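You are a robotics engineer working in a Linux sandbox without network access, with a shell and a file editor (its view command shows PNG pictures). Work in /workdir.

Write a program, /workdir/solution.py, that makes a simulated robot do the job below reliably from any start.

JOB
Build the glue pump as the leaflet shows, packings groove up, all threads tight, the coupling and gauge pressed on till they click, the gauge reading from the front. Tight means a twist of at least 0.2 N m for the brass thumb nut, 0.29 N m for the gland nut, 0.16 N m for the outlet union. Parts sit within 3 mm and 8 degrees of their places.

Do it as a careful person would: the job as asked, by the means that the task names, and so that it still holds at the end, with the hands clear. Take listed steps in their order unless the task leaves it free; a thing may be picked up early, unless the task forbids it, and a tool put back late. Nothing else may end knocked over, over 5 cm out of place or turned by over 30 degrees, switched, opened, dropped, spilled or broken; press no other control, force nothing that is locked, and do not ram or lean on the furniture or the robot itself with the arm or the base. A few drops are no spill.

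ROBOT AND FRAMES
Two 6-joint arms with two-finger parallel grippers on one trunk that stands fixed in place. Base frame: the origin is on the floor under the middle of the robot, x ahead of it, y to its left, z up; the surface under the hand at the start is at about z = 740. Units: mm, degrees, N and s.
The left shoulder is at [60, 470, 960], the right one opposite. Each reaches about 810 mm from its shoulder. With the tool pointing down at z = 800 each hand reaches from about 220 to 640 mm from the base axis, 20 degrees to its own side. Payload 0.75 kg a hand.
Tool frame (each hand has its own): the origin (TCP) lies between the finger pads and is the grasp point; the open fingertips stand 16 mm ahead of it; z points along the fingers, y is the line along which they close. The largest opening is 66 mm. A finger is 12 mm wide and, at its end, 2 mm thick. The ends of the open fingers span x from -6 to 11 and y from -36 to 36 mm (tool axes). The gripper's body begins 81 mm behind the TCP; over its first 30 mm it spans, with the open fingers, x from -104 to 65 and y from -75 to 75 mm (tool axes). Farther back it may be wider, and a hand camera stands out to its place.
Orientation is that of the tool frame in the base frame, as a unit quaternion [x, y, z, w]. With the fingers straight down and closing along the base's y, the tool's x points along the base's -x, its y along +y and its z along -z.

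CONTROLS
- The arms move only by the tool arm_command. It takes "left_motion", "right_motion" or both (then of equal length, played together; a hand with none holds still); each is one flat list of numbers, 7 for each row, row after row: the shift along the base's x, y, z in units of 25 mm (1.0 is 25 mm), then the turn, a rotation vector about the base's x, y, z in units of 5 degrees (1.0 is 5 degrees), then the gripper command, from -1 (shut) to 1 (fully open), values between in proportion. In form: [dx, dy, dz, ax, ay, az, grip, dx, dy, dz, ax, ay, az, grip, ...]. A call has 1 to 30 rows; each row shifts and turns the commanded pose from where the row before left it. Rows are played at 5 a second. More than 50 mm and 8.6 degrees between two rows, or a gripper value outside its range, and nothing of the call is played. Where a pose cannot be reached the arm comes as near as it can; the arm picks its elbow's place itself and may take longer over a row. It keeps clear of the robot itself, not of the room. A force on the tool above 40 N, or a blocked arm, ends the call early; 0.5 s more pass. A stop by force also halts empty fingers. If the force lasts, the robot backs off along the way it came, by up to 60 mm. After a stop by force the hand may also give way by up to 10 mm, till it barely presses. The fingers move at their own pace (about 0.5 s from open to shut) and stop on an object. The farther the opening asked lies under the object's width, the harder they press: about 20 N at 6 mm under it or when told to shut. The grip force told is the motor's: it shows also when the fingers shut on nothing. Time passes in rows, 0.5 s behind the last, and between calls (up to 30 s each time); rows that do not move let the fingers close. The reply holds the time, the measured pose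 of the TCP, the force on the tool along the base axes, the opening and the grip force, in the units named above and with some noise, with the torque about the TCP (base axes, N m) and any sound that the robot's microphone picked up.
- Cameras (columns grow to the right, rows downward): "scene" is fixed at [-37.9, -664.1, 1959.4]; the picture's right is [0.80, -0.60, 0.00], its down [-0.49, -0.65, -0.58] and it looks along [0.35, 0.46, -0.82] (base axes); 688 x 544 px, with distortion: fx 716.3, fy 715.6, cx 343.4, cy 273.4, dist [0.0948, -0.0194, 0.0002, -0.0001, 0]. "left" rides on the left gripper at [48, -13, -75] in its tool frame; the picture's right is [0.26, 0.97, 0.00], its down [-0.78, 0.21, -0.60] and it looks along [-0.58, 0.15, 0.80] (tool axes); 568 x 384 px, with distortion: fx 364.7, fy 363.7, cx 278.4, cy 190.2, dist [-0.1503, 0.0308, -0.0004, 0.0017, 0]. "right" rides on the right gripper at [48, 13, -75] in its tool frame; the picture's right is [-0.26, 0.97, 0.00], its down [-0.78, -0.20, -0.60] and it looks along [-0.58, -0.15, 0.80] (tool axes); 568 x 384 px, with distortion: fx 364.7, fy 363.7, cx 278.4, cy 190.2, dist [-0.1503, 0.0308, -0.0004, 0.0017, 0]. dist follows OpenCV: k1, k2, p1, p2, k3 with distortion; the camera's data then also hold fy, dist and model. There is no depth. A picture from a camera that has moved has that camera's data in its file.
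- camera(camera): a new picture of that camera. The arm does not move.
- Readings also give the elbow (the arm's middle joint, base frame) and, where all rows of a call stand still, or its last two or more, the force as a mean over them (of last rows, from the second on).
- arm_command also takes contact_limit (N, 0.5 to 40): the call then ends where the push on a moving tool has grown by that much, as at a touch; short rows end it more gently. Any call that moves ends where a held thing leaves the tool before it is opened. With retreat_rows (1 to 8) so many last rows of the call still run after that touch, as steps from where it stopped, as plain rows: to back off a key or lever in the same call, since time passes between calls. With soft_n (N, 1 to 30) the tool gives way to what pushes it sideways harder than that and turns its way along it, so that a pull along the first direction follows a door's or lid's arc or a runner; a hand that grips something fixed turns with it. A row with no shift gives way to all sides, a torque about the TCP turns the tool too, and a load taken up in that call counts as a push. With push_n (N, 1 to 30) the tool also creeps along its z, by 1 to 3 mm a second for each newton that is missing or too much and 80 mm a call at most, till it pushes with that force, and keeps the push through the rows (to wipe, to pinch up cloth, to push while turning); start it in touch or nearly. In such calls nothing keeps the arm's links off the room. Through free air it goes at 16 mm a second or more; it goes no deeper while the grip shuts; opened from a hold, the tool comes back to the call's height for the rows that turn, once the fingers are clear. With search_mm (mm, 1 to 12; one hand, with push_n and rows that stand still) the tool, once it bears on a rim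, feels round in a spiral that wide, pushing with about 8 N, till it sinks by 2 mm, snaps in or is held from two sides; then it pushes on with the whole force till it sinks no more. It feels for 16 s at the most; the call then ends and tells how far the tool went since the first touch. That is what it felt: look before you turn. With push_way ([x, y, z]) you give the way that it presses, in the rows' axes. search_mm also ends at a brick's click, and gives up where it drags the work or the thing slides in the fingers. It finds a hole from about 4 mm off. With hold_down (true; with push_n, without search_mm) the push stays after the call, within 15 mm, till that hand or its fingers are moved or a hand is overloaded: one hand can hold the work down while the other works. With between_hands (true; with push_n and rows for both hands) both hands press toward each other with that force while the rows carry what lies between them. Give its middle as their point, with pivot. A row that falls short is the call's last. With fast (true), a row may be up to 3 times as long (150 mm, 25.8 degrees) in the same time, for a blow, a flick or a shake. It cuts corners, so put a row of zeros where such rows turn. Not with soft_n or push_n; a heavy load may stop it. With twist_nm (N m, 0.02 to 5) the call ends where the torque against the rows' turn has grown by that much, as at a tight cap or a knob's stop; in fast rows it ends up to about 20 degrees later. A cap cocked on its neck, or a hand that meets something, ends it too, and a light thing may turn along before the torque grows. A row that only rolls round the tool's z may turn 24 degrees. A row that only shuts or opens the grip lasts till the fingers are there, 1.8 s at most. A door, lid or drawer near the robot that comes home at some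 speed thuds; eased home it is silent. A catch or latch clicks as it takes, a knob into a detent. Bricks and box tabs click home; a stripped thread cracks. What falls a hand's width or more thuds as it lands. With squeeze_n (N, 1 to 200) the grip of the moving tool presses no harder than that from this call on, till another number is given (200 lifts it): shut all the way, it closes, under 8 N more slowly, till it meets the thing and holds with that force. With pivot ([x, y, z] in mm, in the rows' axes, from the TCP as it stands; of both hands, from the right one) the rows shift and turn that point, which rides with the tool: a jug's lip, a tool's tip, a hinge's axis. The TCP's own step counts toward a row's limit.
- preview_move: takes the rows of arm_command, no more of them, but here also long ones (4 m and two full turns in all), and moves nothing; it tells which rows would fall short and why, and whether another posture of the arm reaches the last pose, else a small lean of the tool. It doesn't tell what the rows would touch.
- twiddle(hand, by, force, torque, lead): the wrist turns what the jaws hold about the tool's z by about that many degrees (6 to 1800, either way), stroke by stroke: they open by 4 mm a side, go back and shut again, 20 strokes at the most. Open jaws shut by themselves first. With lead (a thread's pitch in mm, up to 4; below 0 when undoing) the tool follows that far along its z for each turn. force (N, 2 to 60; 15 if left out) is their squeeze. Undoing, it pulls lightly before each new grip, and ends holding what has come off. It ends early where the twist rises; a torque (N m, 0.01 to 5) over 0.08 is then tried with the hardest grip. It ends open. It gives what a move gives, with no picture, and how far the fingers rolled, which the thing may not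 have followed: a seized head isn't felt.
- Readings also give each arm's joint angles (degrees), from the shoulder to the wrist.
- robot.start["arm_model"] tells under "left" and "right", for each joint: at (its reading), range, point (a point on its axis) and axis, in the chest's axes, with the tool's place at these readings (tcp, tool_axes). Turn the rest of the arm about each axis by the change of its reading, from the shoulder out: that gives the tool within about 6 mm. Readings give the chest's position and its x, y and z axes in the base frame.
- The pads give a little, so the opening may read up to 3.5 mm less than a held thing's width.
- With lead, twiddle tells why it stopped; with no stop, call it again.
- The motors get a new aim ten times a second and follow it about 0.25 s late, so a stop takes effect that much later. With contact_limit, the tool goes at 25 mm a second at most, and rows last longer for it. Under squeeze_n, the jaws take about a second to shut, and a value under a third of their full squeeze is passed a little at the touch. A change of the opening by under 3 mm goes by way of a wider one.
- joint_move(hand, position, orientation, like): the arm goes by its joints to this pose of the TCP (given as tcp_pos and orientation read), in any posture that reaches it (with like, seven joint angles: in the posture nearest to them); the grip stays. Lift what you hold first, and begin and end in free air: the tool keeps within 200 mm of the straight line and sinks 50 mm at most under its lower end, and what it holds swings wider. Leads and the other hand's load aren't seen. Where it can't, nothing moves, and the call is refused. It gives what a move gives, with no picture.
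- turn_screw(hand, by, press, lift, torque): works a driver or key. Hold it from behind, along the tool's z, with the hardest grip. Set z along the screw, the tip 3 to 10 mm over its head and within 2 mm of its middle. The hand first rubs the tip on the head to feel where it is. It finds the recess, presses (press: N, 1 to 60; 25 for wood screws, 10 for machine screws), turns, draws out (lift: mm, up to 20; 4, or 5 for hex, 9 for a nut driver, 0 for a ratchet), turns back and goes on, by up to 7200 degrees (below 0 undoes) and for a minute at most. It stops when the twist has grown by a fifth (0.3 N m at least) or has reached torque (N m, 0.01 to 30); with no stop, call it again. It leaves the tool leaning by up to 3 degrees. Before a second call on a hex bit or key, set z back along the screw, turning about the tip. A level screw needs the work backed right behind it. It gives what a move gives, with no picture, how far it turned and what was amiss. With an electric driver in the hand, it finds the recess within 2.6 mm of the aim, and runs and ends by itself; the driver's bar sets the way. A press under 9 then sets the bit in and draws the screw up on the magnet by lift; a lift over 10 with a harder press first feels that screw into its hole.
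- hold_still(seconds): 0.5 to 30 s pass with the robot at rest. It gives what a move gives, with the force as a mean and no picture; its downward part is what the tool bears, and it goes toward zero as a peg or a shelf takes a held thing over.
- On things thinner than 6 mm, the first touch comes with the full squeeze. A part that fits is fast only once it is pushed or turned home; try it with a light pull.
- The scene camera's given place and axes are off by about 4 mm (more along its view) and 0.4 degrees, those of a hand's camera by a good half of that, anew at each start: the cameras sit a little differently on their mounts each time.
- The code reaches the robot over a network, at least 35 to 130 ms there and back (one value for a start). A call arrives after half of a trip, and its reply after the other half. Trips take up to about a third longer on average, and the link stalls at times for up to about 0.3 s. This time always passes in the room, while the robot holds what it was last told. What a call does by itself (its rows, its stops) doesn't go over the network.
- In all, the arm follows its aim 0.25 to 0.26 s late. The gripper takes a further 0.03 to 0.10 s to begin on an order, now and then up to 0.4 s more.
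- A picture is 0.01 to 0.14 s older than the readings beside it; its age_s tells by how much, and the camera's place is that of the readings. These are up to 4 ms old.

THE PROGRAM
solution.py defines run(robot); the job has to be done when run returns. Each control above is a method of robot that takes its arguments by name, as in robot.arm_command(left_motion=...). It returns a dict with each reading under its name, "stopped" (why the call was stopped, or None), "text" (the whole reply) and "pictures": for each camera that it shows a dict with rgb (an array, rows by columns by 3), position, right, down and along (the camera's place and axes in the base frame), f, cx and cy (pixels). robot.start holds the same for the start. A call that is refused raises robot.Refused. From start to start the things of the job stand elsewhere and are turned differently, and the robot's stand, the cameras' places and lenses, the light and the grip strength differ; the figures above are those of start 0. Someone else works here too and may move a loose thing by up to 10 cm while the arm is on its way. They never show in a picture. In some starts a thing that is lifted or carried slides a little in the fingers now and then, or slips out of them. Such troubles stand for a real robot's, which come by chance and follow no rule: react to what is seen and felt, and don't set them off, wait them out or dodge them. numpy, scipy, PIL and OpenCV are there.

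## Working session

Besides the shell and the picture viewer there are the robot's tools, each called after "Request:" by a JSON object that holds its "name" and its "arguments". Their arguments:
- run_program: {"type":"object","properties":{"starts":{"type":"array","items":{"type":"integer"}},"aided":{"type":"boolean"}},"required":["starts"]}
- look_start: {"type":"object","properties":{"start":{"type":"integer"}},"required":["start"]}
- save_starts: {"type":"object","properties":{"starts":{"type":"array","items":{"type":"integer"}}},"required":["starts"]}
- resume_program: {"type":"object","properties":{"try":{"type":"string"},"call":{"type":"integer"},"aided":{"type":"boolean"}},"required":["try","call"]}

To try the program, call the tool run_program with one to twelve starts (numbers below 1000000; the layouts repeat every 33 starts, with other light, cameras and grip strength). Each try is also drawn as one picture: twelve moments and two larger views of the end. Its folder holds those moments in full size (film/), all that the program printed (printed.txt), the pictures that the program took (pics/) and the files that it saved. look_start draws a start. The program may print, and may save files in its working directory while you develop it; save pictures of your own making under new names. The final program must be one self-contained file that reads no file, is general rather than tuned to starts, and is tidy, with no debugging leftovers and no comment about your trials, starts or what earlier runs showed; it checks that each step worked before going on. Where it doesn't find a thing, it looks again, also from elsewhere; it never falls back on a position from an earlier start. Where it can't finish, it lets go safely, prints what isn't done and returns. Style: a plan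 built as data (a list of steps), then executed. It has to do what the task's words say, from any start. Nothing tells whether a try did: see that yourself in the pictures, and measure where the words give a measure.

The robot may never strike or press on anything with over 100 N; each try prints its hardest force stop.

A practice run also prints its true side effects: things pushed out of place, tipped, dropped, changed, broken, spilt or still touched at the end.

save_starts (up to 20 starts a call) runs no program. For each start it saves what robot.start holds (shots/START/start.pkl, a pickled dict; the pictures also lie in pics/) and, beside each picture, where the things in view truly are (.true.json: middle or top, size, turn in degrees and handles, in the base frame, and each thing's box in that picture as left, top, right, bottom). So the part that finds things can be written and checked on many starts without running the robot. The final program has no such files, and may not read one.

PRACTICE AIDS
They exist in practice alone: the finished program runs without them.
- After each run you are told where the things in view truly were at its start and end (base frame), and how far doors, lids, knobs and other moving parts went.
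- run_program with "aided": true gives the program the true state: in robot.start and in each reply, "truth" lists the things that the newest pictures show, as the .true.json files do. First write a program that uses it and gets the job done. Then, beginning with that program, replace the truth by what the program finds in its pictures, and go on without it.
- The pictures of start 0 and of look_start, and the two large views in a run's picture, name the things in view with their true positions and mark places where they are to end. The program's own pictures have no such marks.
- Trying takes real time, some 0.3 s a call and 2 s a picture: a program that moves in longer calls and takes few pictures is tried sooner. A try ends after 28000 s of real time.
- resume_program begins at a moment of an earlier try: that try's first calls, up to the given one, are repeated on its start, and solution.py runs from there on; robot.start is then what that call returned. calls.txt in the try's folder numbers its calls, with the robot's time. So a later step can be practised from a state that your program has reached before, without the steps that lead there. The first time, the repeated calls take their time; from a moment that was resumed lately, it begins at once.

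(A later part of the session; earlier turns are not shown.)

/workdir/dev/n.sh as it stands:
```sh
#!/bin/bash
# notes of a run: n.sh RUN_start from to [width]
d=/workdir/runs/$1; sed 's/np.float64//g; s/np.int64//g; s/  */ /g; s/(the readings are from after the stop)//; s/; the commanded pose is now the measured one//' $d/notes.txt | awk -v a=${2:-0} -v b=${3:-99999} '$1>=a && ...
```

```bash
cd /workdir && bash dev/n.sh 029_start2 251 310 150 | grep -v " pump \[\| trim "; sed -n '261,263p' runs/029_start2/replies.txt | cut -c1-60; echo; bash dev/n.sh 029_start13 200 216 150| grep -v " pump \[\| trim "; grep -n "^21[1-4] " runs/029_start13/follow.txt | cut -c1-90; echo;  bash dev/n.sh 029_start8 1275 1380 150 | grep -v " pump \[\| trim "; echo; bash dev/n.sh 029_start12 85 112 150 | grep -v " pump \[\| trim "; echo; bash dev/n.sh 029_start6 985 1035 150 | grep -v " pump \[\| trim "
```

```text
251 inspect [large ball [424.4 143.2 770.2] s0.67 v1.00] [pump [424.0 143.5 740.1] s0.58 v0.82] d=[ 0.4 -0.2 -0.4] all=0.67@-0.4 0.60@2.2 0.51@6.0 0.5
251 DONE step=2 clock=478.80
251 plan kind=ball cage arm=left lean=0 cost=((12.27356934720698), (312), (60)) relay=None least=-12.73
255 pick [ball cage [444.5 651.0 740.0] s0.64 v1.00] moved=[-0.3 2.2 -0.0] yaw=-0.00 #32
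261 grip opening=36.00 force=33.10 miss=[-2.7 -0.1 0.2]
263 TROUBLE why=the left arm was stopped: stopped in row 6 (left hand): the held thing left the tool
263 plan kind=ball cage arm=left lean=0 cost=((11.661718453461308), (312), (60)) relay=None least=-13.34
267 pick [ball cage [443.5 646.2 740.0] s0.01 v1.00] moved=[ 1.3 -2.2 0.0] yaw=-0.00 #33
271 search [ball cage [503.1 708.8 740.0] s0.00 v0.00] merits=[(0.4)] #34
271 plan kind=ball cage arm=left lean=43 cost=((56.74809037268151), (96), (60)) relay=[310.0 190.0 740.0] least=62.71
274 pick [ball cage [503.1 708.8 740.0] s0.00 v0.00] moved=[0.0 0.0 0.0] yaw=-0.00 #35
278 search [ball cage [503.1 708.7 740.0] s0.00 v0.00] merits=[(0.42)] #36
278 plan kind=ball cage arm=left lean=43 cost=((56.36909582241042), (96), (60)) relay=[310.0 190.0 740.0] least=62.33
281 pick [ball cage [503.1 708.7 740.0] s0.00 v0.00] moved=[0.0 0.0 0.0] yaw=-0.00 #37
285 search [ball cage [503.4 708.8 740.0] s0.00 v0.00] merits=[(0.44)] #38
285 plan kind=ball cage arm=left lean=43 cost=((56.7035478580491), (96), (60)) relay=[310.0 190.0 740.0] least=62.66
288 pick [ball cage [503.4 708.8 740.0] s0.00 v0.00] moved=[0.0 0.0 0.0] yaw=-0.00 #39
292 search [ball cage [503.3 708.8 740.0] s0.00 v0.00] merits=[(0.44)] #40
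292 plan kind=ball cage arm=left lean=43 cost=((56.95514998357062), (96), (60)) relay=[310.0 190.0 740.0] least=62.91
295 pick [ball cage [503.3 708.8 740.0] s0.00 v0.00] moved=[0.0 0.0 0.0] yaw=-0.00 #41
299 search [ball cage [503.2 708.7 740.0] s0.00 v0.00] merits=[(0.44)] #42
299 plan kind=ball cage arm=left lean=43 cost=((56.48825138139791), (96), (60)) relay=[310.0 190.0 740.0] least=62.45
302 pick [ball cage [503.2 708.7 740.0] s0.00 v0.00] moved=[0.0 0.0 0.0] yaw=-0.00 #43
306 search [ball cage [503.0 708.6 740.0] s0.00 v0.00] merits=[(0.44)] #44
306 TROUBLE why=the ball cage could not be picked up
306 plan kind=ball cage arm=left lean=43 cost=((56.01741426775134), (96), (60)) relay=[310.0 190.0 740.0] least=61.98
309 pick [ball cage [503.0 708.6 740.0] s0.00 v0.00] moved=[0.0 0.0 0.0] yaw=-0.00 #45
261 arm_command {'squeeze_n': 200} t=497.8 left joints allow
262 arm_command {} t=499.4 left joints allow a turn about th
263 arm_command {} t=501.8 left joints allow a turn about th

200 inspect [gasket [407.5 120.1 820.6] s0.67 v0.65] [pump [407.2 119.4 738.8] s0.51 v0.72] d=[ 0.3 0.7 -0.2] all=0.67@-0.2 0.67@-0.0 0.28@4.7 0.29@9.
200 DONE step=5 clock=334.00
200 plan kind=piston arm=left lean=0 cost=((0.1298113405750133), (336), (60)) relay=None least=-24.87
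204 pick [piston [435.9 299.1 740.0] s0.70 v1.00] moved=[ 0.1 0.4 -0.0] yaw=-0.00 #28
211 grip opening=10.90 force=27.30 miss=[-0.7 -0.2 0.4]
214 TROUBLE why=the left arm was stopped: stopped in row 2 (left hand): the held thing left the tool
214 plan kind=piston arm=left lean=0 cost=((0.12714416949780527), (336), (60)) relay=None least=-24.87
128:212 l n4 want=0.00,-2.09,-1.07,-0.01,3.16,0.02 daim=0.00,-4.22,-1.91,-0.01,3.59,0.02 g
129:213 l n6 want=0.00,-9.06,-12.81,-0.03,21.87,0.07 daim=0.00,-8.97,-12.76,-0.03,21.94,0.

1279 pick [gauge [ 518.3 -132.5 740.0] s0.58 v1.00] moved=[0.5 0.4 0.0] yaw=-123.00 #105
1283 grip opening=42.90 force=22.20 miss=[-1.6 -2.4 0.2]
1293 plan kind=gauge arm=left lean=-12 cost=((57.92962838029891), (312), (312)) relay=None least=32.93
1299 pick [gauge [308.9 49.6 740.0] s0.38 v1.00] moved=[-1.1 -0.4 -0.0] yaw=-84.00 #106
1306 grip opening=42.90 force=21.40 miss=[-1.1 0.3 0.4]
1312 held [gauge [545.5 137.6 808.7] s0.44 v0.83] moved=[-1.1 0.6 0.7] tilt=[ 0.6 -3.1 -1.7] #107
1312 aim [pump [459.0 188.9 740.0] s0.36 v0.32] [gauge [545.5 137.6 808.7] s0.00 v0.00] moved=[-5.0 0.3 0.0] yaw=0.01 #108
1318 hover d=[ 2.6 -1.1 8.6] F=[-10.9 6.9 -1.7] op=42.90
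1319 sunk d=[ 1.8 -0.5 -3.2] F=[-20.2 12.9 3.8] op=42.90
1321 wiggled d=[ 2.6 2.2 -5.8] F=[-9.5 6.1 3.2] op=42.90
1322 down d=[ 3.5 2.8 -0.9] F=[ 27.0 -15.7 -5.4] op=42.90
1323 press 3.0 d=[3.7 2.6 2.9] F=[ 5.5 -2.2 13.4] op=42.90
1324 press 5.5 d=[3.6 2.3 2.5] F=[-0.8 0.9 15.5] op=42.90
1325 press 8.0 d=[3.2 2.8 2.1] F=[18.2 -8.9 20.2] op=42.90
1326 TROUBLE why=the left arm was stopped: stopped in row 3 (left hand): the force on the tool passed its limit at 40 N 
1342 plan kind=gauge arm=left lean=-12 cost=((57.92581641989573), (312), (312)) relay=None least=32.93
1346 pick [gauge [307.4 49.0 740.0] s0.41 v1.00] moved=[-1.5 -0.6 -0.0] yaw=-94.00 #109
1352 grip opening=42.60 force=22.40 miss=[-1.0 -0.7 -2.2]
1354 TROUBLE why=the left arm was stopped: stopped in row 8 (left hand): the held thing left the tool
1354 plan kind=gauge arm=left lean=0 cost=((1.5838979158485174), (324), (324)) relay=[310.0 570.0 740.0] least=56.21
1358 pick [gauge [299.2 42.8 740.0] s0.03 v1.00] moved=[-3.1 -0.9 0.0] yaw=158.00 #110
1362 search [gauge [269.3 141.1 740.0] s0.00 v0.00] merits=[(0.33)] #111
1362 plan kind=gauge arm=left lean=-12 cost=((55.65025506537806), (312), (312)) relay=None least=30.65
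1365 pick [gauge [266.8 142.7 740.0] s0.32 v1.00] moved=[-2.5 1.7 -0.0] yaw=124.00 #112
1369 search merits=[] #113
1372 search merits=[] #114
1375 search [gauge [268.7 140.3 740.0] s0.00 v0.00] merits=[(0.47)] #115
1375 plan kind=gauge arm=left lean=0 cost=((0.4191107477609839), (144), (144)) relay=[310.0 50.0 740.0] least=58.68
1378 pick [gauge [266.7 148.0 740.0] s0.24 v1.00] moved=[-2.1 7.7 -0.0] yaw=78.00 #116

85 pick [large ball [551.7 132.7 740.0] s0.69 v1.00] moved=[-0.7 -0.6 -0.0] yaw=0.00 #8
88 grip opening=17.20 force=33.30 miss=[-1.9 2.1 -4.7]
93 aim [pump [407.6 134.9 740.4] s0.70 v0.85] [large ball [416.1 145.2 798.9] s0.00 v0.00] moved=[0.4 0.1 0.4] yaw=0.00 #9
96 down d=[0.2 0.2 3.3] F=[ 3.2 -1.0 12.6] op=17.20
102 inspect [large ball [407.1 134.8 769.9] s0.36 v1.00] [pump [407.3 134.9 740.0] s0.63 v0.87] d=[-0.1 -0.1 -0.6] all=0.36@-0.6 0.35@0.8 0.25@2.8 0.1
102 DONE step=2 clock=184.80
102 plan kind=ball cage arm=left lean=0 cost=((5.460325110245439), (348), (60)) relay=None least=-19.54
106 pick [ball cage [332.0 398.1 740.0] s0.70 v1.00] moved=[ 0.6 0.3 -0.0] yaw=-0.00 #12
111 grip opening=36.30 force=32.80 miss=[0.2 0.3 0.3]

985 plan kind=coupling arm=left lean=15 cost=((12.268552282040714), (288), (156)) relay=None least=-12.73
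991 pick [coupling [310.3 -29.3 740.0] s0.48 v1.00] moved=[ 0.3 0.7 -0.0] yaw=-0.00 #89
998 grip opening=20.70 force=33.20 miss=[-2.7 2.1 -0.7]
1003 held [coupling [452.7 78.5 926.3] s0.63 v0.64] moved=[-1.5 0.7 0.7] tilt=[-0.3 -0.7 0.7] #90
1003 aim [pump [449.1 82.9 740.4] s0.66 v0.83] [coupling [452.7 78.5 926.3] s0.00 v0.00] moved=[-1.9 4.0 0.4] yaw=-0.00 #91
1007 hover d=[-0.1 0.3 0.3] F=[-7.5 7.2 -4.7] op=20.70
1008 sunk d=[ 1.0 0.5 -3.9] F=[0.4 0.0 5.2] op=20.70
1009 down d=[ 1.1 -0.6 1.2] F=[ 17.1 -17.1 0.3] op=20.70
1010 press 3.0 d=[ 0.6 -0.4 2.6] F=[ 6.6 -7.5 9.4] op=20.70
1011 press 5.5 d=[-0.1 0.7 0.6] F=[ 7.9 -7.8 12.8] op=20.70
1012 press 8.0 d=[-0.4 0.9 0.0] F=[ 9.9 -9.5 19.8] op=20.70
1013 press 10.5 d=[-1.2 1.5 -1.7] F=[ 3.9 -1.3 18.3] op=20.70
1014 press 13.0 d=[-3.4 3.9 -7.0] F=[11.5 -8.5 26.7] op=19.00
1015 pressed truth= heard=[] #92
1022 inspect [coupling [449.0 83.1 888.9] s0.39 v1.00] [pump [449.1 82.9 739.8] s0.56 v0.74] d=[-0.2 0.3 -2.4] all=0.39@-2.4 0.32@2.3 0.31@2.8 0.13@8.
1022 DONE step=16 clock=1688.50
1022 plan kind=small ball arm=left lean=29 cost=((40.06444279574349), (300), (252)) relay=None least=15.06
1025 pick [small ball [328.0 -84.0 740.0] s0.46 v1.00] moved=[-4.7 7.0 0.0] yaw=0.02 #95
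1030 grip opening=0.00 force=25.80 miss=[ 0.6 -2.3 1.7]
1031 TROUBLE why=the fingers did not close on the small ball
1032 plan kind=small ball arm=left lean=29 cost=((36.74874577396384), (288), (252)) relay=None least=11.75
```

```bash
cd /workdir; wc -l src/*.py dev/*; cat src/a_arm.py src/b_shapes.py
```

```text
    322 src/a_arm.py
    132 src/b_shapes.py
    227 src/c_sight.py
    222 src/d_world.py
    305 src/e_hands.py
    291 src/f_job.py
      0 dev/__pycache__
     22 dev/data.py
     41 dev/ex.py
     14 dev/geo.py
     25 dev/kin.py
     62 dev/lab.py
     52 dev/m0.py
     86 dev/mock.py
      3 dev/n.sh
      4 dev/ov.py
      8 dev/pics.py
     14 dev/rec.py
     16 dev/sheet.py
     20 dev/v0.py
     80 dev/v1.py
     12 dev/x.py
   1958 total
import cv2
import numpy as np
from scipy import ndimage
from scipy.spatial.transform import Rotation

TABLE = 740.0
UP = np.array([0.0, 0.0, 1.0])
DOWN = np.diag([-1.0, 1.0, -1.0])
JOINTS = [0, 1, 3, 4, 5, 6]
WRIST = 200.0
REACH = 590.0
WIDEST = 66.0
norm = np.linalg.norm


class Trouble(Exception):
    """A step, or one attempt at it, did not work."""


class Stopped(Trouble):
    """A move ended early."""


def turn(vector):
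    """Rotation matrix of a rotation vector in degrees."""
    return cv2.Rodrigues(np.radians(np.asarray(vector, float)))[0]


def spin(degrees):
    return turn([0, 0, degrees])


def turn_between(before, after):
    return Rotation.from_matrix(after @ before.T).as_rotvec(degrees=True)


def heading(vector):
    return np.degrees(np.arctan2(vector[1], vector[0]))


def wrap(degrees, period=360):
    return (degrees + period / 2) % period - period / 2


def cross(a, b):
    return a[..., [1, 2, 0]] * b[..., [2, 0, 1]] - a[..., [2, 0, 1]] * b[..., [1, 2, 0]]


def hand_axes(bearing, lean=0.0):
    """Fingers down, camera looking toward bearing, fingertips leaning that way."""
    return spin(bearing) @ turn([0, -lean, 0]) @ DOWN


def squared(matrix):
    left, _, right = np.linalg.svd(np.array(matrix, float))
    return left @ right


def camera_axes(picture):
    return squared([picture["right"], picture["down"], picture["along"]]).T


# ------------------------------------------------------------------ the arms

class Arm:
    """Moves one hand to true poses, allowing for joint offsets and joint friction."""

    FRICTION = np.array([0.14, 1.2, 0.33, 0.15, 0.2, 0.3])
    SAG = np.array([0.0, -1.3, -0.45, 0.05, 0.1, 0.0])
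    STIFFNESS = np.array([1350.0, 2300.0, 2700.0, 500.0, 750.0, 180.0])

    def __init__(self, robot, name):
        self.robot, self.name, self.heard = robot, name, []
        self.errors = np.zeros(15)  # joint offsets, camera shift, camera turn, shoulder shift
        model, chest = robot.start["arm_model"][name], np.array(robot.start["chest position"])
        self.home = np.array(model["at"])[JOINTS]
        self.limits = np.array(model["range"])[JOINTS]
        self.points = np.array(model["point"])[JOINTS] + chest
        self.axes = np.array(model["axis"])[JOINTS]
        self.axes /= norm(self.axes, axis=1)[:, None]
        self.tool = np.array(model["tcp"]) + chest, squared(model["tool_axes"]).T
        self.shoulder = self.points[1]
        self.read(robot.start)
        (at, axes, _), picture = self.forward(self.joints), robot.start["pictures"][name]
        self.mount = axes.T @ (picture["position"] - at), axes.T @ camera_axes(picture)
        self.grip = self.opening
        self.sag, self.friction, self.wrist_lead = self.SAG.copy(), self.FRICTION.copy(), self.FRICTION.copy()
        self.doubt = np.array([np.diag([0.1 + 0.15 * f, 0.3 * f]) ** 2 for f in self.FRICTION])
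        self.lose_aim()

    def forward(self, joints):
        """Tool position, tool axes and Jacobian (per radian) at these joint angles."""
        rotation, shift, axes, points = np.eye(3), np.zeros(3), [], []
        for axis, point, angle in zip(self.axes, self.points, joints - self.home):
            axes.append(rotation @ axis)
            points.append(rotation @ point + shift)
            step = turn(axis * angle)
            shift = rotation @ (point - step @ point) + shift
            rotation = rotation @ step
        position, axes = rotation @ self.tool[0] + shift, np.array(axes)
        return position, rotation @ self.tool[1], np.c_[cross(axes, position - points), axes].T

    def inverse(self, position, axes, joints):
        joints = np.array(joints, float)
        for _ in range(40):
            at, turned, jacobian = self.forward(joints)
            miss = np.r_[position - at, np.radians(turn_between(turned, axes))]
            step = np.degrees(np.linalg.lstsq(jacobian, miss, rcond=None)[0])
            joints += step * min(1, 15 / (abs(step).max() + 1e-9))
            if abs(step).max() < 2e-3:
                return joints
        raise Trouble(f"the {self.name} hand does not reach {np.round(position)}")

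    def read(self, reply):
        self.reply = reply
        self.read_pose = (np.array(reply[self.name + "_tcp_pos"]),
                          Rotation.from_quat(reply[self.name + "_orientation"]).as_matrix())
        self.joints = np.array(reply[self.name + "_joint angles"])[JOINTS]
        at, _, jacobian = self.forward(self.joints)
        self.joints += np.degrees(np.linalg.pinv(jacobian[:3]) @ (self.read_pose[0] - at))
        self.opening = reply[self.name + "_opening"]
        self.heard += [line for line in reply.get("text", "").splitlines() if line.startswith("heard")]

    def twist(self):
        """The torque with which the hand turns clockwise, seen from above."""
        along = self.read_pose[1][:, 2]
        return self.reply[self.name + "_wrist_torque"] @ along / along[2]

    def truly(self, joints):
        position, axes, jacobian = self.forward(joints + self.errors[:6])
        return position + self.errors[12:], axes, jacobian

    def pose(self):
        """Where the tool truly is."""
        return self.truly(self.joints)[:2]

    def solve(self, position, axes, near=None):
        """Motor angles that truly put the tool at this pose."""
        if near is None:
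            out = position - WRIST * axes[:, 2] - self.shoulder
            roll = wrap(heading(axes[:, 1]) - 90 - heading(out))
            near = np.array([heading(out) * self.axes[0, 2], 20, 90, 0, 65, roll * np.sign(self.axes[5, 2])])
        return self.inverse(position - self.errors[12:], axes, near + self.errors[:6]) - self.errors[:6]

    def play(self, aims, rest=0, **options):
        """Sends motor angles as rows."""
        aims = list(aims) + [aims[-1]] * rest
        for first in range(0, len(aims), 30):
            rows, (at, turned, _) = [], self.forward(self.aim)
            for self.aim in aims[first:first + 30]:
                position, axes, _ = self.forward(self.aim)
                rows += [*(position - at) / 25, *turn_between(turned, axes) / 5, np.clip(self.grip / 33 - 1, -1, 1)]
                at, turned = position, axes
            try:
                self.read(self.robot.arm_command(**{self.name + "_motion": [float(v) for v in rows]}, **options))
                stopped = self.reply["stopped"] or ("out of reach" in self.reply["text"] and "it fell short")
            except self.robot.Refused as refusal:
                stopped = refusal
            if stopped:
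                self.lose_aim()
                raise Stopped(f"the {self.name} arm was stopped: {stopped}")

    def lose_aim(self):
        """After a stop, the commanded pose is only roughly known."""
        self.aim, self.strain, self.sure = self.joints.copy(), np.zeros(6), False

    def regain_aim(self):
        """A move by the joints, to where the arm already is, sets the commanded pose exactly."""
        aim = self.joints + self.lead(self.joints, 0)
        position, axes, _ = self.forward(aim)
        try:
            self.read(self.robot.joint_move(hand=self.name, position=position.tolist(), like=self.reply[self.name + "_joint angles"],
                                            orientation=Rotation.from_matrix(axes).as_quat().tolist()))
            self.aim, self.sure = aim, True
        except self.robot.Refused:
            self.sure = False

    def shares(self, joints):
        """The shares of the learnt sag and friction that each joint has in this posture."""
        position, axes, _ = self.forward(joints)
        reach = norm((position - WRIST * axes[:, 2] - self.shoulder)[:2])
        return np.array([[1, reach / 470, 1, 1, 1, 1], [1, 0.36 + reach / 800, 1, 1, 1, 1]])

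    def lead(self, joints, way):
        """How far the command has to lie from these angles for the joints to move that way."""
        return (self.shares(joints) * [self.sag, way * self.friction]).sum(0)

    def go(self, path, rest=1, force=(0, 0, 0), learn=True, **options):
        """Runs along motor angles, leading each joint by its friction, and at the end by a force to exert."""
        before, last, lead, aims = self.joints, self.joints, self.aim - self.joints - self.strain, []
        way, strain = np.zeros(6), self.forward(path[-1])[2][:3].T @ force / self.STIFFNESS
        for number, joints in enumerate(path, 1):
            moving = abs(joints - last) > 0.04
            way = np.where(moving, np.sign(joints - last), way)
            last = np.where(moving, joints, last)
            lead = np.where(moving, self.lead(joints, way), lead)
            aims.append(joints + lead + self.strain + (strain - self.strain) * number / len(path))
        self.strain = strain
        self.play(self.split(aims, 3 if options.get("fast") else 1), rest, **options)
        self.doubt += np.diag([0.003, 0.002]) ** 2 * norm(self.joints[1:3] - before[1:3]) ** 2 + np.diag([2e-4, 1e-4])
        if learn and self.sure and not strain.any():
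            self.learn_friction(way, self.joints - before)

    def learn_friction(self, way, moved):
        shares, surprises = self.shares(self.joints), self.aim - self.joints - self.lead(self.joints, way)
        for joint in np.flatnonzero(way):
            if abs(moved[joint]) > 0.06 or surprises[joint] * way[joint] > 0:
                sense, doubt = shares[:, joint] * [1, way[joint]], self.doubt[joint]
                gain = doubt @ sense / (sense @ doubt @ sense + 0.13 ** 2)
                self.sag[joint] += gain[0] * np.clip(surprises[joint], -1, 1)
                self.friction[joint] += gain[1] * np.clip(surprises[joint], -1, 1)
                doubt -= np.outer(gain, sense @ doubt)
        self.friction = np.clip(self.friction, 0.3 * self.FRICTION, 2.5 * self.FRICTION)

    def relax(self):
        """Puts the command where it draws no joint either way."""
        self.strain = np.zeros(6)
        self.play(self.split([self.joints + self.lead(self.joints, 0)]))

    def split(self, aims, stride=1):
        """Adds rows between aims that lie too far apart for one row."""
        rows, last = [], self.aim
        for aim in aims:
            (at, turned, _), (position, axes, _) = self.forward(last), self.forward(aim)
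            count = int(max(norm(position - at) / 46, norm(turn_between(turned, axes)) / 8.2) / stride) + 1
            rows += list(np.linspace(last, aim, count + 1)[1:])
            last = aim
        return rows

    def line(self, position, axes, step=30.0, start=None):
        """Motor angles along a straight line that slows toward its end."""
        path = [self.joints if start is None else start]
        at, turned, _ = self.truly(path[0])
        rotation = turn_between(turned, axes)
        count = int(max(norm(position - at) / step, norm(rotation) / 6)) + 1
        shares = np.linspace(0, 1, count + 1)[1:]
        if norm(position - at) > 8:
            shares = np.r_[shares[:-1], 1 - 0.3 / count, 1]
        for share in shares:
            path.append(self.solve(at + share * (position - at), turn(share * rotation) @ turned, path[-1]))
        return path[1:]

    def swing(self, position, axes, start=None):
        """Motor angles for a long move at height, around the shoulder."""
        start = self.joints if start is None else start
        at, goal = self.truly(start)[0], self.solve(position, axes)
        count = int(max(norm(position - at) / 38, abs(goal - start).max() / 7)) + 1
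        path = []
        for share in np.r_[np.linspace(0, 1, count + 1)[1:-1], 1 - 0.3 / count]:
            joints = start + share * (goal - start)
            point, turned, _ = self.truly(joints)
            point[2] = at[2] + share * (position[2] - at[2])
            path.append(self.solve(self.within_reach(point, turned), turned, joints))
        return path + [goal]

    def within_reach(self, position, axes):
        """The position, drawn toward the shoulder as far as the arm's length asks."""
        out = position - WRIST * axes[:, 2] - self.shoulder
        spare = np.sqrt(max(REACH ** 2 - out[2] ** 2, 0)) / norm(out[:2])
        return position - np.r_[out[:2], 0] * max(1 - spare, 0)

    def rates(self, point):
        """Where a point of the tool is, and how it moves for each degree of each joint."""
        position, axes, jacobian = self.truly(self.joints)
        return position + axes @ point, np.radians(jacobian[:3] + cross(jacobian[3:].T, axes @ point).T)

    def trim(self, point, goal, tolerance, arc=False):
        """Brings a point of the tool over goal, or onto the shoulder's arc through it.

        The joints stick and slip, so the wrist takes a run-up and tries till it comes to rest well.
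        """
        for _ in range(9):
            at, rates = self.rates(point)
            miss = (goal - at - arc * rates[:, 1] * (goal - at)[2] / rates[2, 1])[:2]
            step = np.linalg.solve(rates[:2, 3:5], miss)
            off = abs(step) * norm(rates[:2, 3:5], axis=0) > tolerance
            if not off.any():
                break
            if norm(miss) > 4:
                position, axes = self.pose()
                self.go(self.line(position + [*miss, 0], axes))
                continue
            way, target = np.r_[0, 0, 0, -1.0 * off, 0], self.joints + np.r_[0, 0, 0, step, 0]
            aim = target + self.lead(target, 0) + way * self.wrist_lead
            aim = np.where(way, aim, self.joints + self.lead(target, 0))
            self.play([aim - way * share for share in (1.7, 1.7, 0.8, 0.2, 0)])
            self.wrist_lead += 0.5 * way * np.clip(target - self.joints, -0.5, 0.5)
        note("trim", tries=_, miss=miss)

    def sink(self, point, height):
        """Lowers a point of the tool with the shoulder alone, so that the wrist holds still if it meets something."""
        at, rates = self.rates(point)
        angle = np.eye(6)[1] * (height - at[2]) / rates[2, 1]
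        self.go(np.linspace(self.joints, self.joints + angle, int(abs(height - at[2]) / 2.5) + 2)[1:], learn=False)

    def wiggle(self, width):
        """Lets the wrist circle, widening and narrowing again; width in degrees."""
        centre = self.aim.copy()
        centre[3:5] = (self.joints + self.strain + self.sag)[3:5]
        shares = np.r_[np.linspace(0.35, 1, 15), np.linspace(0.9, 0, 9)]
        angles = np.arange(len(shares)) * np.pi / 3.5
        self.play(centre + width * (shares * [np.cos(angles), np.sin(angles)]).T @ np.eye(6)[3:5])

    def push(self, point, goal, force):
        """Presses straight down with that force, while the wrist keeps a point of the tool over goal."""
        at, rates = self.rates(point)
        strain = self.forward(self.joints)[2][2] * -force / self.STIFFNESS
        aim = self.joints + strain + self.lead(self.joints, np.r_[0, np.sign(strain[1:3]), 0, 0, 0])
        miss = np.clip(np.linalg.solve(rates[:2, 3:5], (goal - at)[:2]), -0.4, 0.4)
        aim[3:5] = (self.aim + 0.8 * (strain - self.strain))[3:5] + 0.8 * miss
        aim[[0, 5]] = (self.aim + strain - self.strain)[[0, 5]]
        self.strain = strain
        self.play(self.split(np.linspace(self.aim, aim, 3)[1:]), 1)

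    def lift(self, height, step=30.0, **options):
        position, axes = self.pose()
        self.go(self.line(position + height * UP, axes, step), **options)

    def set_grip(self, opening, **options):
        self.grip = min(opening, WIDEST)
        self.doubt[1:3, 0, 0] += 0.03
        self.play([self.aim], **options)
from a_arm import *


# ------------------------------------------------------------------ the parts

class Kind:
    """A sort of part: turned profiles of (radius, height), listed from the bore over the top and down."""

    def __init__(self, name, colour=None, face=None, profile=(), ball=0.0, pieces=(), lines=(), ground=None, period=0):
        self.name, self.colour, self.face, self.ball = name, colour, face, ball
        self.period = period
        self.ground = ground or face and ("table", face[2] + 8)
        if ball:
            angles = np.linspace(0, np.pi, 9)
            profile = [(0.97 * ball * np.sin(a), ball * (1 + 0.97 * np.cos(a)), 0) for a in angles]
        self.cones, self.rings = np.zeros((0, 6)), np.zeros((0, 6))
        self.lines = np.array(lines, float).reshape(-1, 6)
        if len(profile):
            corners = np.array([corner[:2] for corner in profile], float)
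            along = np.diff(corners, axis=0)
            out = along[:, ::-1] * [-1, 1] / norm(along, axis=1)[:, None]
            out = np.vstack([out[:1], out[:-1] + out[1:], out[-1:]])
            sharp = [len(corner) == 2 and corner[0] > 0 for corner in profile]
            self.cones = np.c_[0 * along, corners[:-1], corners[1:]]
            self.rings = np.c_[0 * corners, corners, out / norm(out, axis=1)[:, None]][sharp]
        for piece, (x, y, z) in pieces:
            self.cones = np.vstack([self.cones, piece.cones + [x, y, 0, z, 0, z]])
            self.rings = np.vstack([self.rings, piece.rings + [x, y, 0, z, 0, 0]])
        self.pieces = pieces
        self.height = self.cones[:, 3].max()
        self.radius = (norm(self.cones[:, :2], axis=1) + self.cones[:, [2, 4]].max(1)).max()
        self.mark = np.array([0, 0, face[0] if face else self.height])

    def blocks(self, starts, ways):
        """Which of these rays, in the part's own frame, hit it."""
        cx, cy, r0, z0, r1, z1 = self.cones.T
        (x, y, z), (dx, dy, dz) = starts.T[:, :, None], ways.T[:, :, None]
        x, y, flat = x - cx, y - cy, z0 == z1
        slope = (r1 - r0) / np.where(flat, 1, z1 - z0)
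        r, dr = r0 + slope * (z - z0), slope * dz
        a, b, c = dx * dx + dy * dy - dr * dr + 1e-12, x * dx + y * dy - r * dr, x * x + y * y - r * r
        root = np.sqrt(np.maximum(b * b - a * c, 0))
        t = (z0 - z) / (dz + 1e-12)
        r = np.hypot(x + t * dx, y + t * dy)
        hit = flat & (t > 0) & ((r - r0) * (r - r1) <= 0)
        for t in (-b - root) / a, (-b + root) / a:
            hit |= ~flat & (root > 0) & (t > 0) & ((z + t * dz - z0) * (z + t * dz - z1) <= 0)
        return hit.any(1)

    def outline(self, eye, step):
        """Points and tangents of the edges that show from eye, in the part's own frame."""
        edges = []
        for x, y, r, z, out, up in self.rings:
            count = max(10, int(2 * np.pi * r / step))
            angles = (np.arange(count) + 0.5) * 2 * np.pi / count
            radial = np.c_[np.cos(angles), np.sin(angles), 0 * angles]
            edges.append(np.c_[radial * r + [x, y, z], cross(UP, radial), radial * out + up * UP])
        lines = [(line[:3], line[3:], UP) for line in self.lines]
        for x, y, r, top, r1, bottom in self.cones:
            away = eye[:2] - [x, y]
            if r == r1 and top - bottom > 4 and norm(away) > 1.3 * r:
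                for side in -1, 1:
                    radial = spin(heading(away) + side * np.degrees(np.arccos(r / norm(away))))[:, 0]
                    lines.append((radial * r + [x, y, bottom], radial * r + [x, y, top], radial))
        for start, end, out in lines:
            count = max(1, int(norm(end - start) / step / 2))
            points = start + (np.arange(count)[:, None] + 0.5) / count * (end - start)
            edges.append(np.c_[points, np.tile(np.r_[(end - start) / norm(end - start), out], (count, 1))])
        if self.ball:
            # What shows of a polished ball is the mirrored horizon.
            toward = (eye - self.ball * UP) / norm(eye - self.ball * UP)
            angles = np.linspace(0, 2 * np.pi, max(20, int(5 * self.ball / step)), endpoint=False)
            out = toward + np.c_[np.cos(angles), np.sin(angles), 0 * angles]
            out /= norm(out, axis=1)[:, None]
            along = np.roll(out, 1, 0) - np.roll(out, -1, 0)
            edges.append(np.c_[self.ball * (UP + out), along / norm(along, axis=1)[:, None], out])
        points, tangents, out = np.split(np.vstack(edges), 3, axis=1)
        shows = ~self.blocks(points + 0.12 * out, eye - points)
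        return points[shows], tangents[shows]


class Body:
    """A part at a place: base is the middle of its underside."""

    def __init__(self, kind, base, axes=np.eye(3)):
        self.kind, self.base, self.axes = kind, np.array(base, float), axes
        self.support = self.shown = 0.0

    def point(self, *local):
        return self.base + self.axes @ np.array(local, float)

    def mark(self):
        return self.point(*self.kind.mark)

    def blocks(self, points, eye):
        return self.kind.blocks((points - self.base) @ self.axes, (eye - points) @ self.axes)


PACKING = [(6.4, 0), (6.4, 8), (8.4, 8), (9.7, 5, 0), (11.1, 8), (13, 8), (13, 0)]
SEAT = Kind("valve seat", "white", (16, 8.8, 15), [(5.8, 0), (5.8, 13), (8.8, 16), (15, 16), (15, 0)])
LARGE_BALL = Kind("large ball", "bright", (13, 0, 6.8), ball=9.5)
SMALL_BALL = Kind("small ball", "bright", (9.6, 0, 5), ball=7)
CAGE = Kind("ball cage", "brass", (34, 0, 17.6), [(0, 34), (17.2, 34), (18.5, 32.7), (18.5, 0)])
CYLINDER = Kind("cylinder", "steel", (76, 19.8, 22.3),
                [(19.8, 0, 0), (19.8, 76), (22.3, 76), (22.3, 61.5), (27, 61.5), (27, 58), (24, 58, 0), (24, 0)])
GASKET = Kind("gasket", "orange", (8, 22.6, 27.4), [(22.6, 0), (22.6, 8), (27.4, 8), (27.4, 0)])
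PISTON = Kind("piston", "white", (16, 0, 19), [(0, 101), (4, 101), (6, 98), (6, 16), (19, 16), (19, 0)])
NUT = Kind("thumb nut", "brass", (15, 4.3, 13.2),
           [(4.3, 0, 0), (4.3, 15), (13.2, 15), (13.5, 5.5), (8.5, 5, 0), (8.5, 0)])
RING = Kind("support ring", "brass", (8, 6.6, 13), [(6.3, 0), (6.3, 7), (7.5, 8), (13, 8), (13, 0)])
BLUE = Kind("blue packing", "blue", (8, 6.4, 13), PACKING)
WHITE = Kind("white packing", "white", (8, 6.4, 13), PACKING)
GLAND = Kind("gland nut", "brass", (22, 6.7, 22.7), [(6.7, 16, 0), (6.7, 22), (22.8, 22), (22.8, 0)])
COUPLING = Kind("coupling", "red", (25, 0, 10),
                [(0, 25), (10, 25), (10, 21.3), (8.5, 21.3, 0), (8.5, 17.4, 0), (11, 17.4), (11, 0)])
UNION = Kind("outlet union", "steel", (29, 0, 15), [(0, 45), (4, 45), (4, 31.5), (15, 29), (15, 0)])
GAUGE = Kind("gauge", "white", (30, 0, 19.5), [(0, 30), (19.5, 30), (21.5, 30.5), (21.5, 15), (11.5, 15, 0), (11.5, 0)], period=360)
BOX = Kind("stuffing box", "steel", (43, 14, 18), [(13.5, 14, 0), (13.5, 41.5), (15, 43), (18, 43), (18, 19, 0), (28.5, 19), (28.5, 0)])
EAR = Kind("ear", "green", (17.3, 4.8, 12.5), [(4.8, 6, 0), (4.8, 17.3), (12.5, 17.3), (12.5, 6)])
POCKET = Kind("pocket", "steel", (26.5, 15.5, 19), [(5.8, 20), (15.5, 20, 0), (15.5, 26.5), (19, 26.5), (19, 20)])
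STUD = Kind("stud", "steel", (121, 0, 3.5), [(0, 121), (2.9, 121), (4, 119.5, 0), (4, 97, 0), (6.5, 97), (6.5, 20)])
BOSS = Kind("outlet boss", "steel", (34, 4.3, 11), [(4.3, 20, 0), (4.3, 32), (6.5, 34), (11, 34), (11, 20)])
NIPPLE = Kind("gauge nipple", "brass", (38, 0, 4.5), [(0, 38), (4.5, 38), (4.5, 25)])
NEEDLE = 225
CORNERS = [spin(angle)[:, 0] * 58 for angle in (90, 210, 330)]
BOSS_AT, NIPPLE_AT = (98, 10, 0), (-96, 10, 0)
PLATE = [(-122, -49, 18), (122, -49, 18), (122, 71, 18), (-122, 71, 18)]
CASTING = Kind("top casting", "steel", BOX.face, pieces=[(BOX, (0, 0, 0))] + [(EAR, at) for at in CORNERS], ground=("table", 48), period=120)
FOOT = Kind("pump foot", "steel", POCKET.face, lines=[a + b for a, b in zip(PLATE, PLATE[1:] + PLATE[:1])],
            pieces=[(POCKET, (0, 0, 0)), (BOSS, BOSS_AT), (NIPPLE, NIPPLE_AT)] + [(STUD, at) for at in CORNERS], ground=("green", 28))
LOOSE = {SEAT: 1, LARGE_BALL: 1, CAGE: 1, CYLINDER: 1, GASKET: 1, PISTON: 1, CASTING: 1, NUT: 3, RING: 1,
         BLUE: 2, WHITE: 1, GLAND: 1, COUPLING: 1, SMALL_BALL: 1, UNION: 1, GAUGE: 1}wc: dev/__pycache__: Is a directory
```

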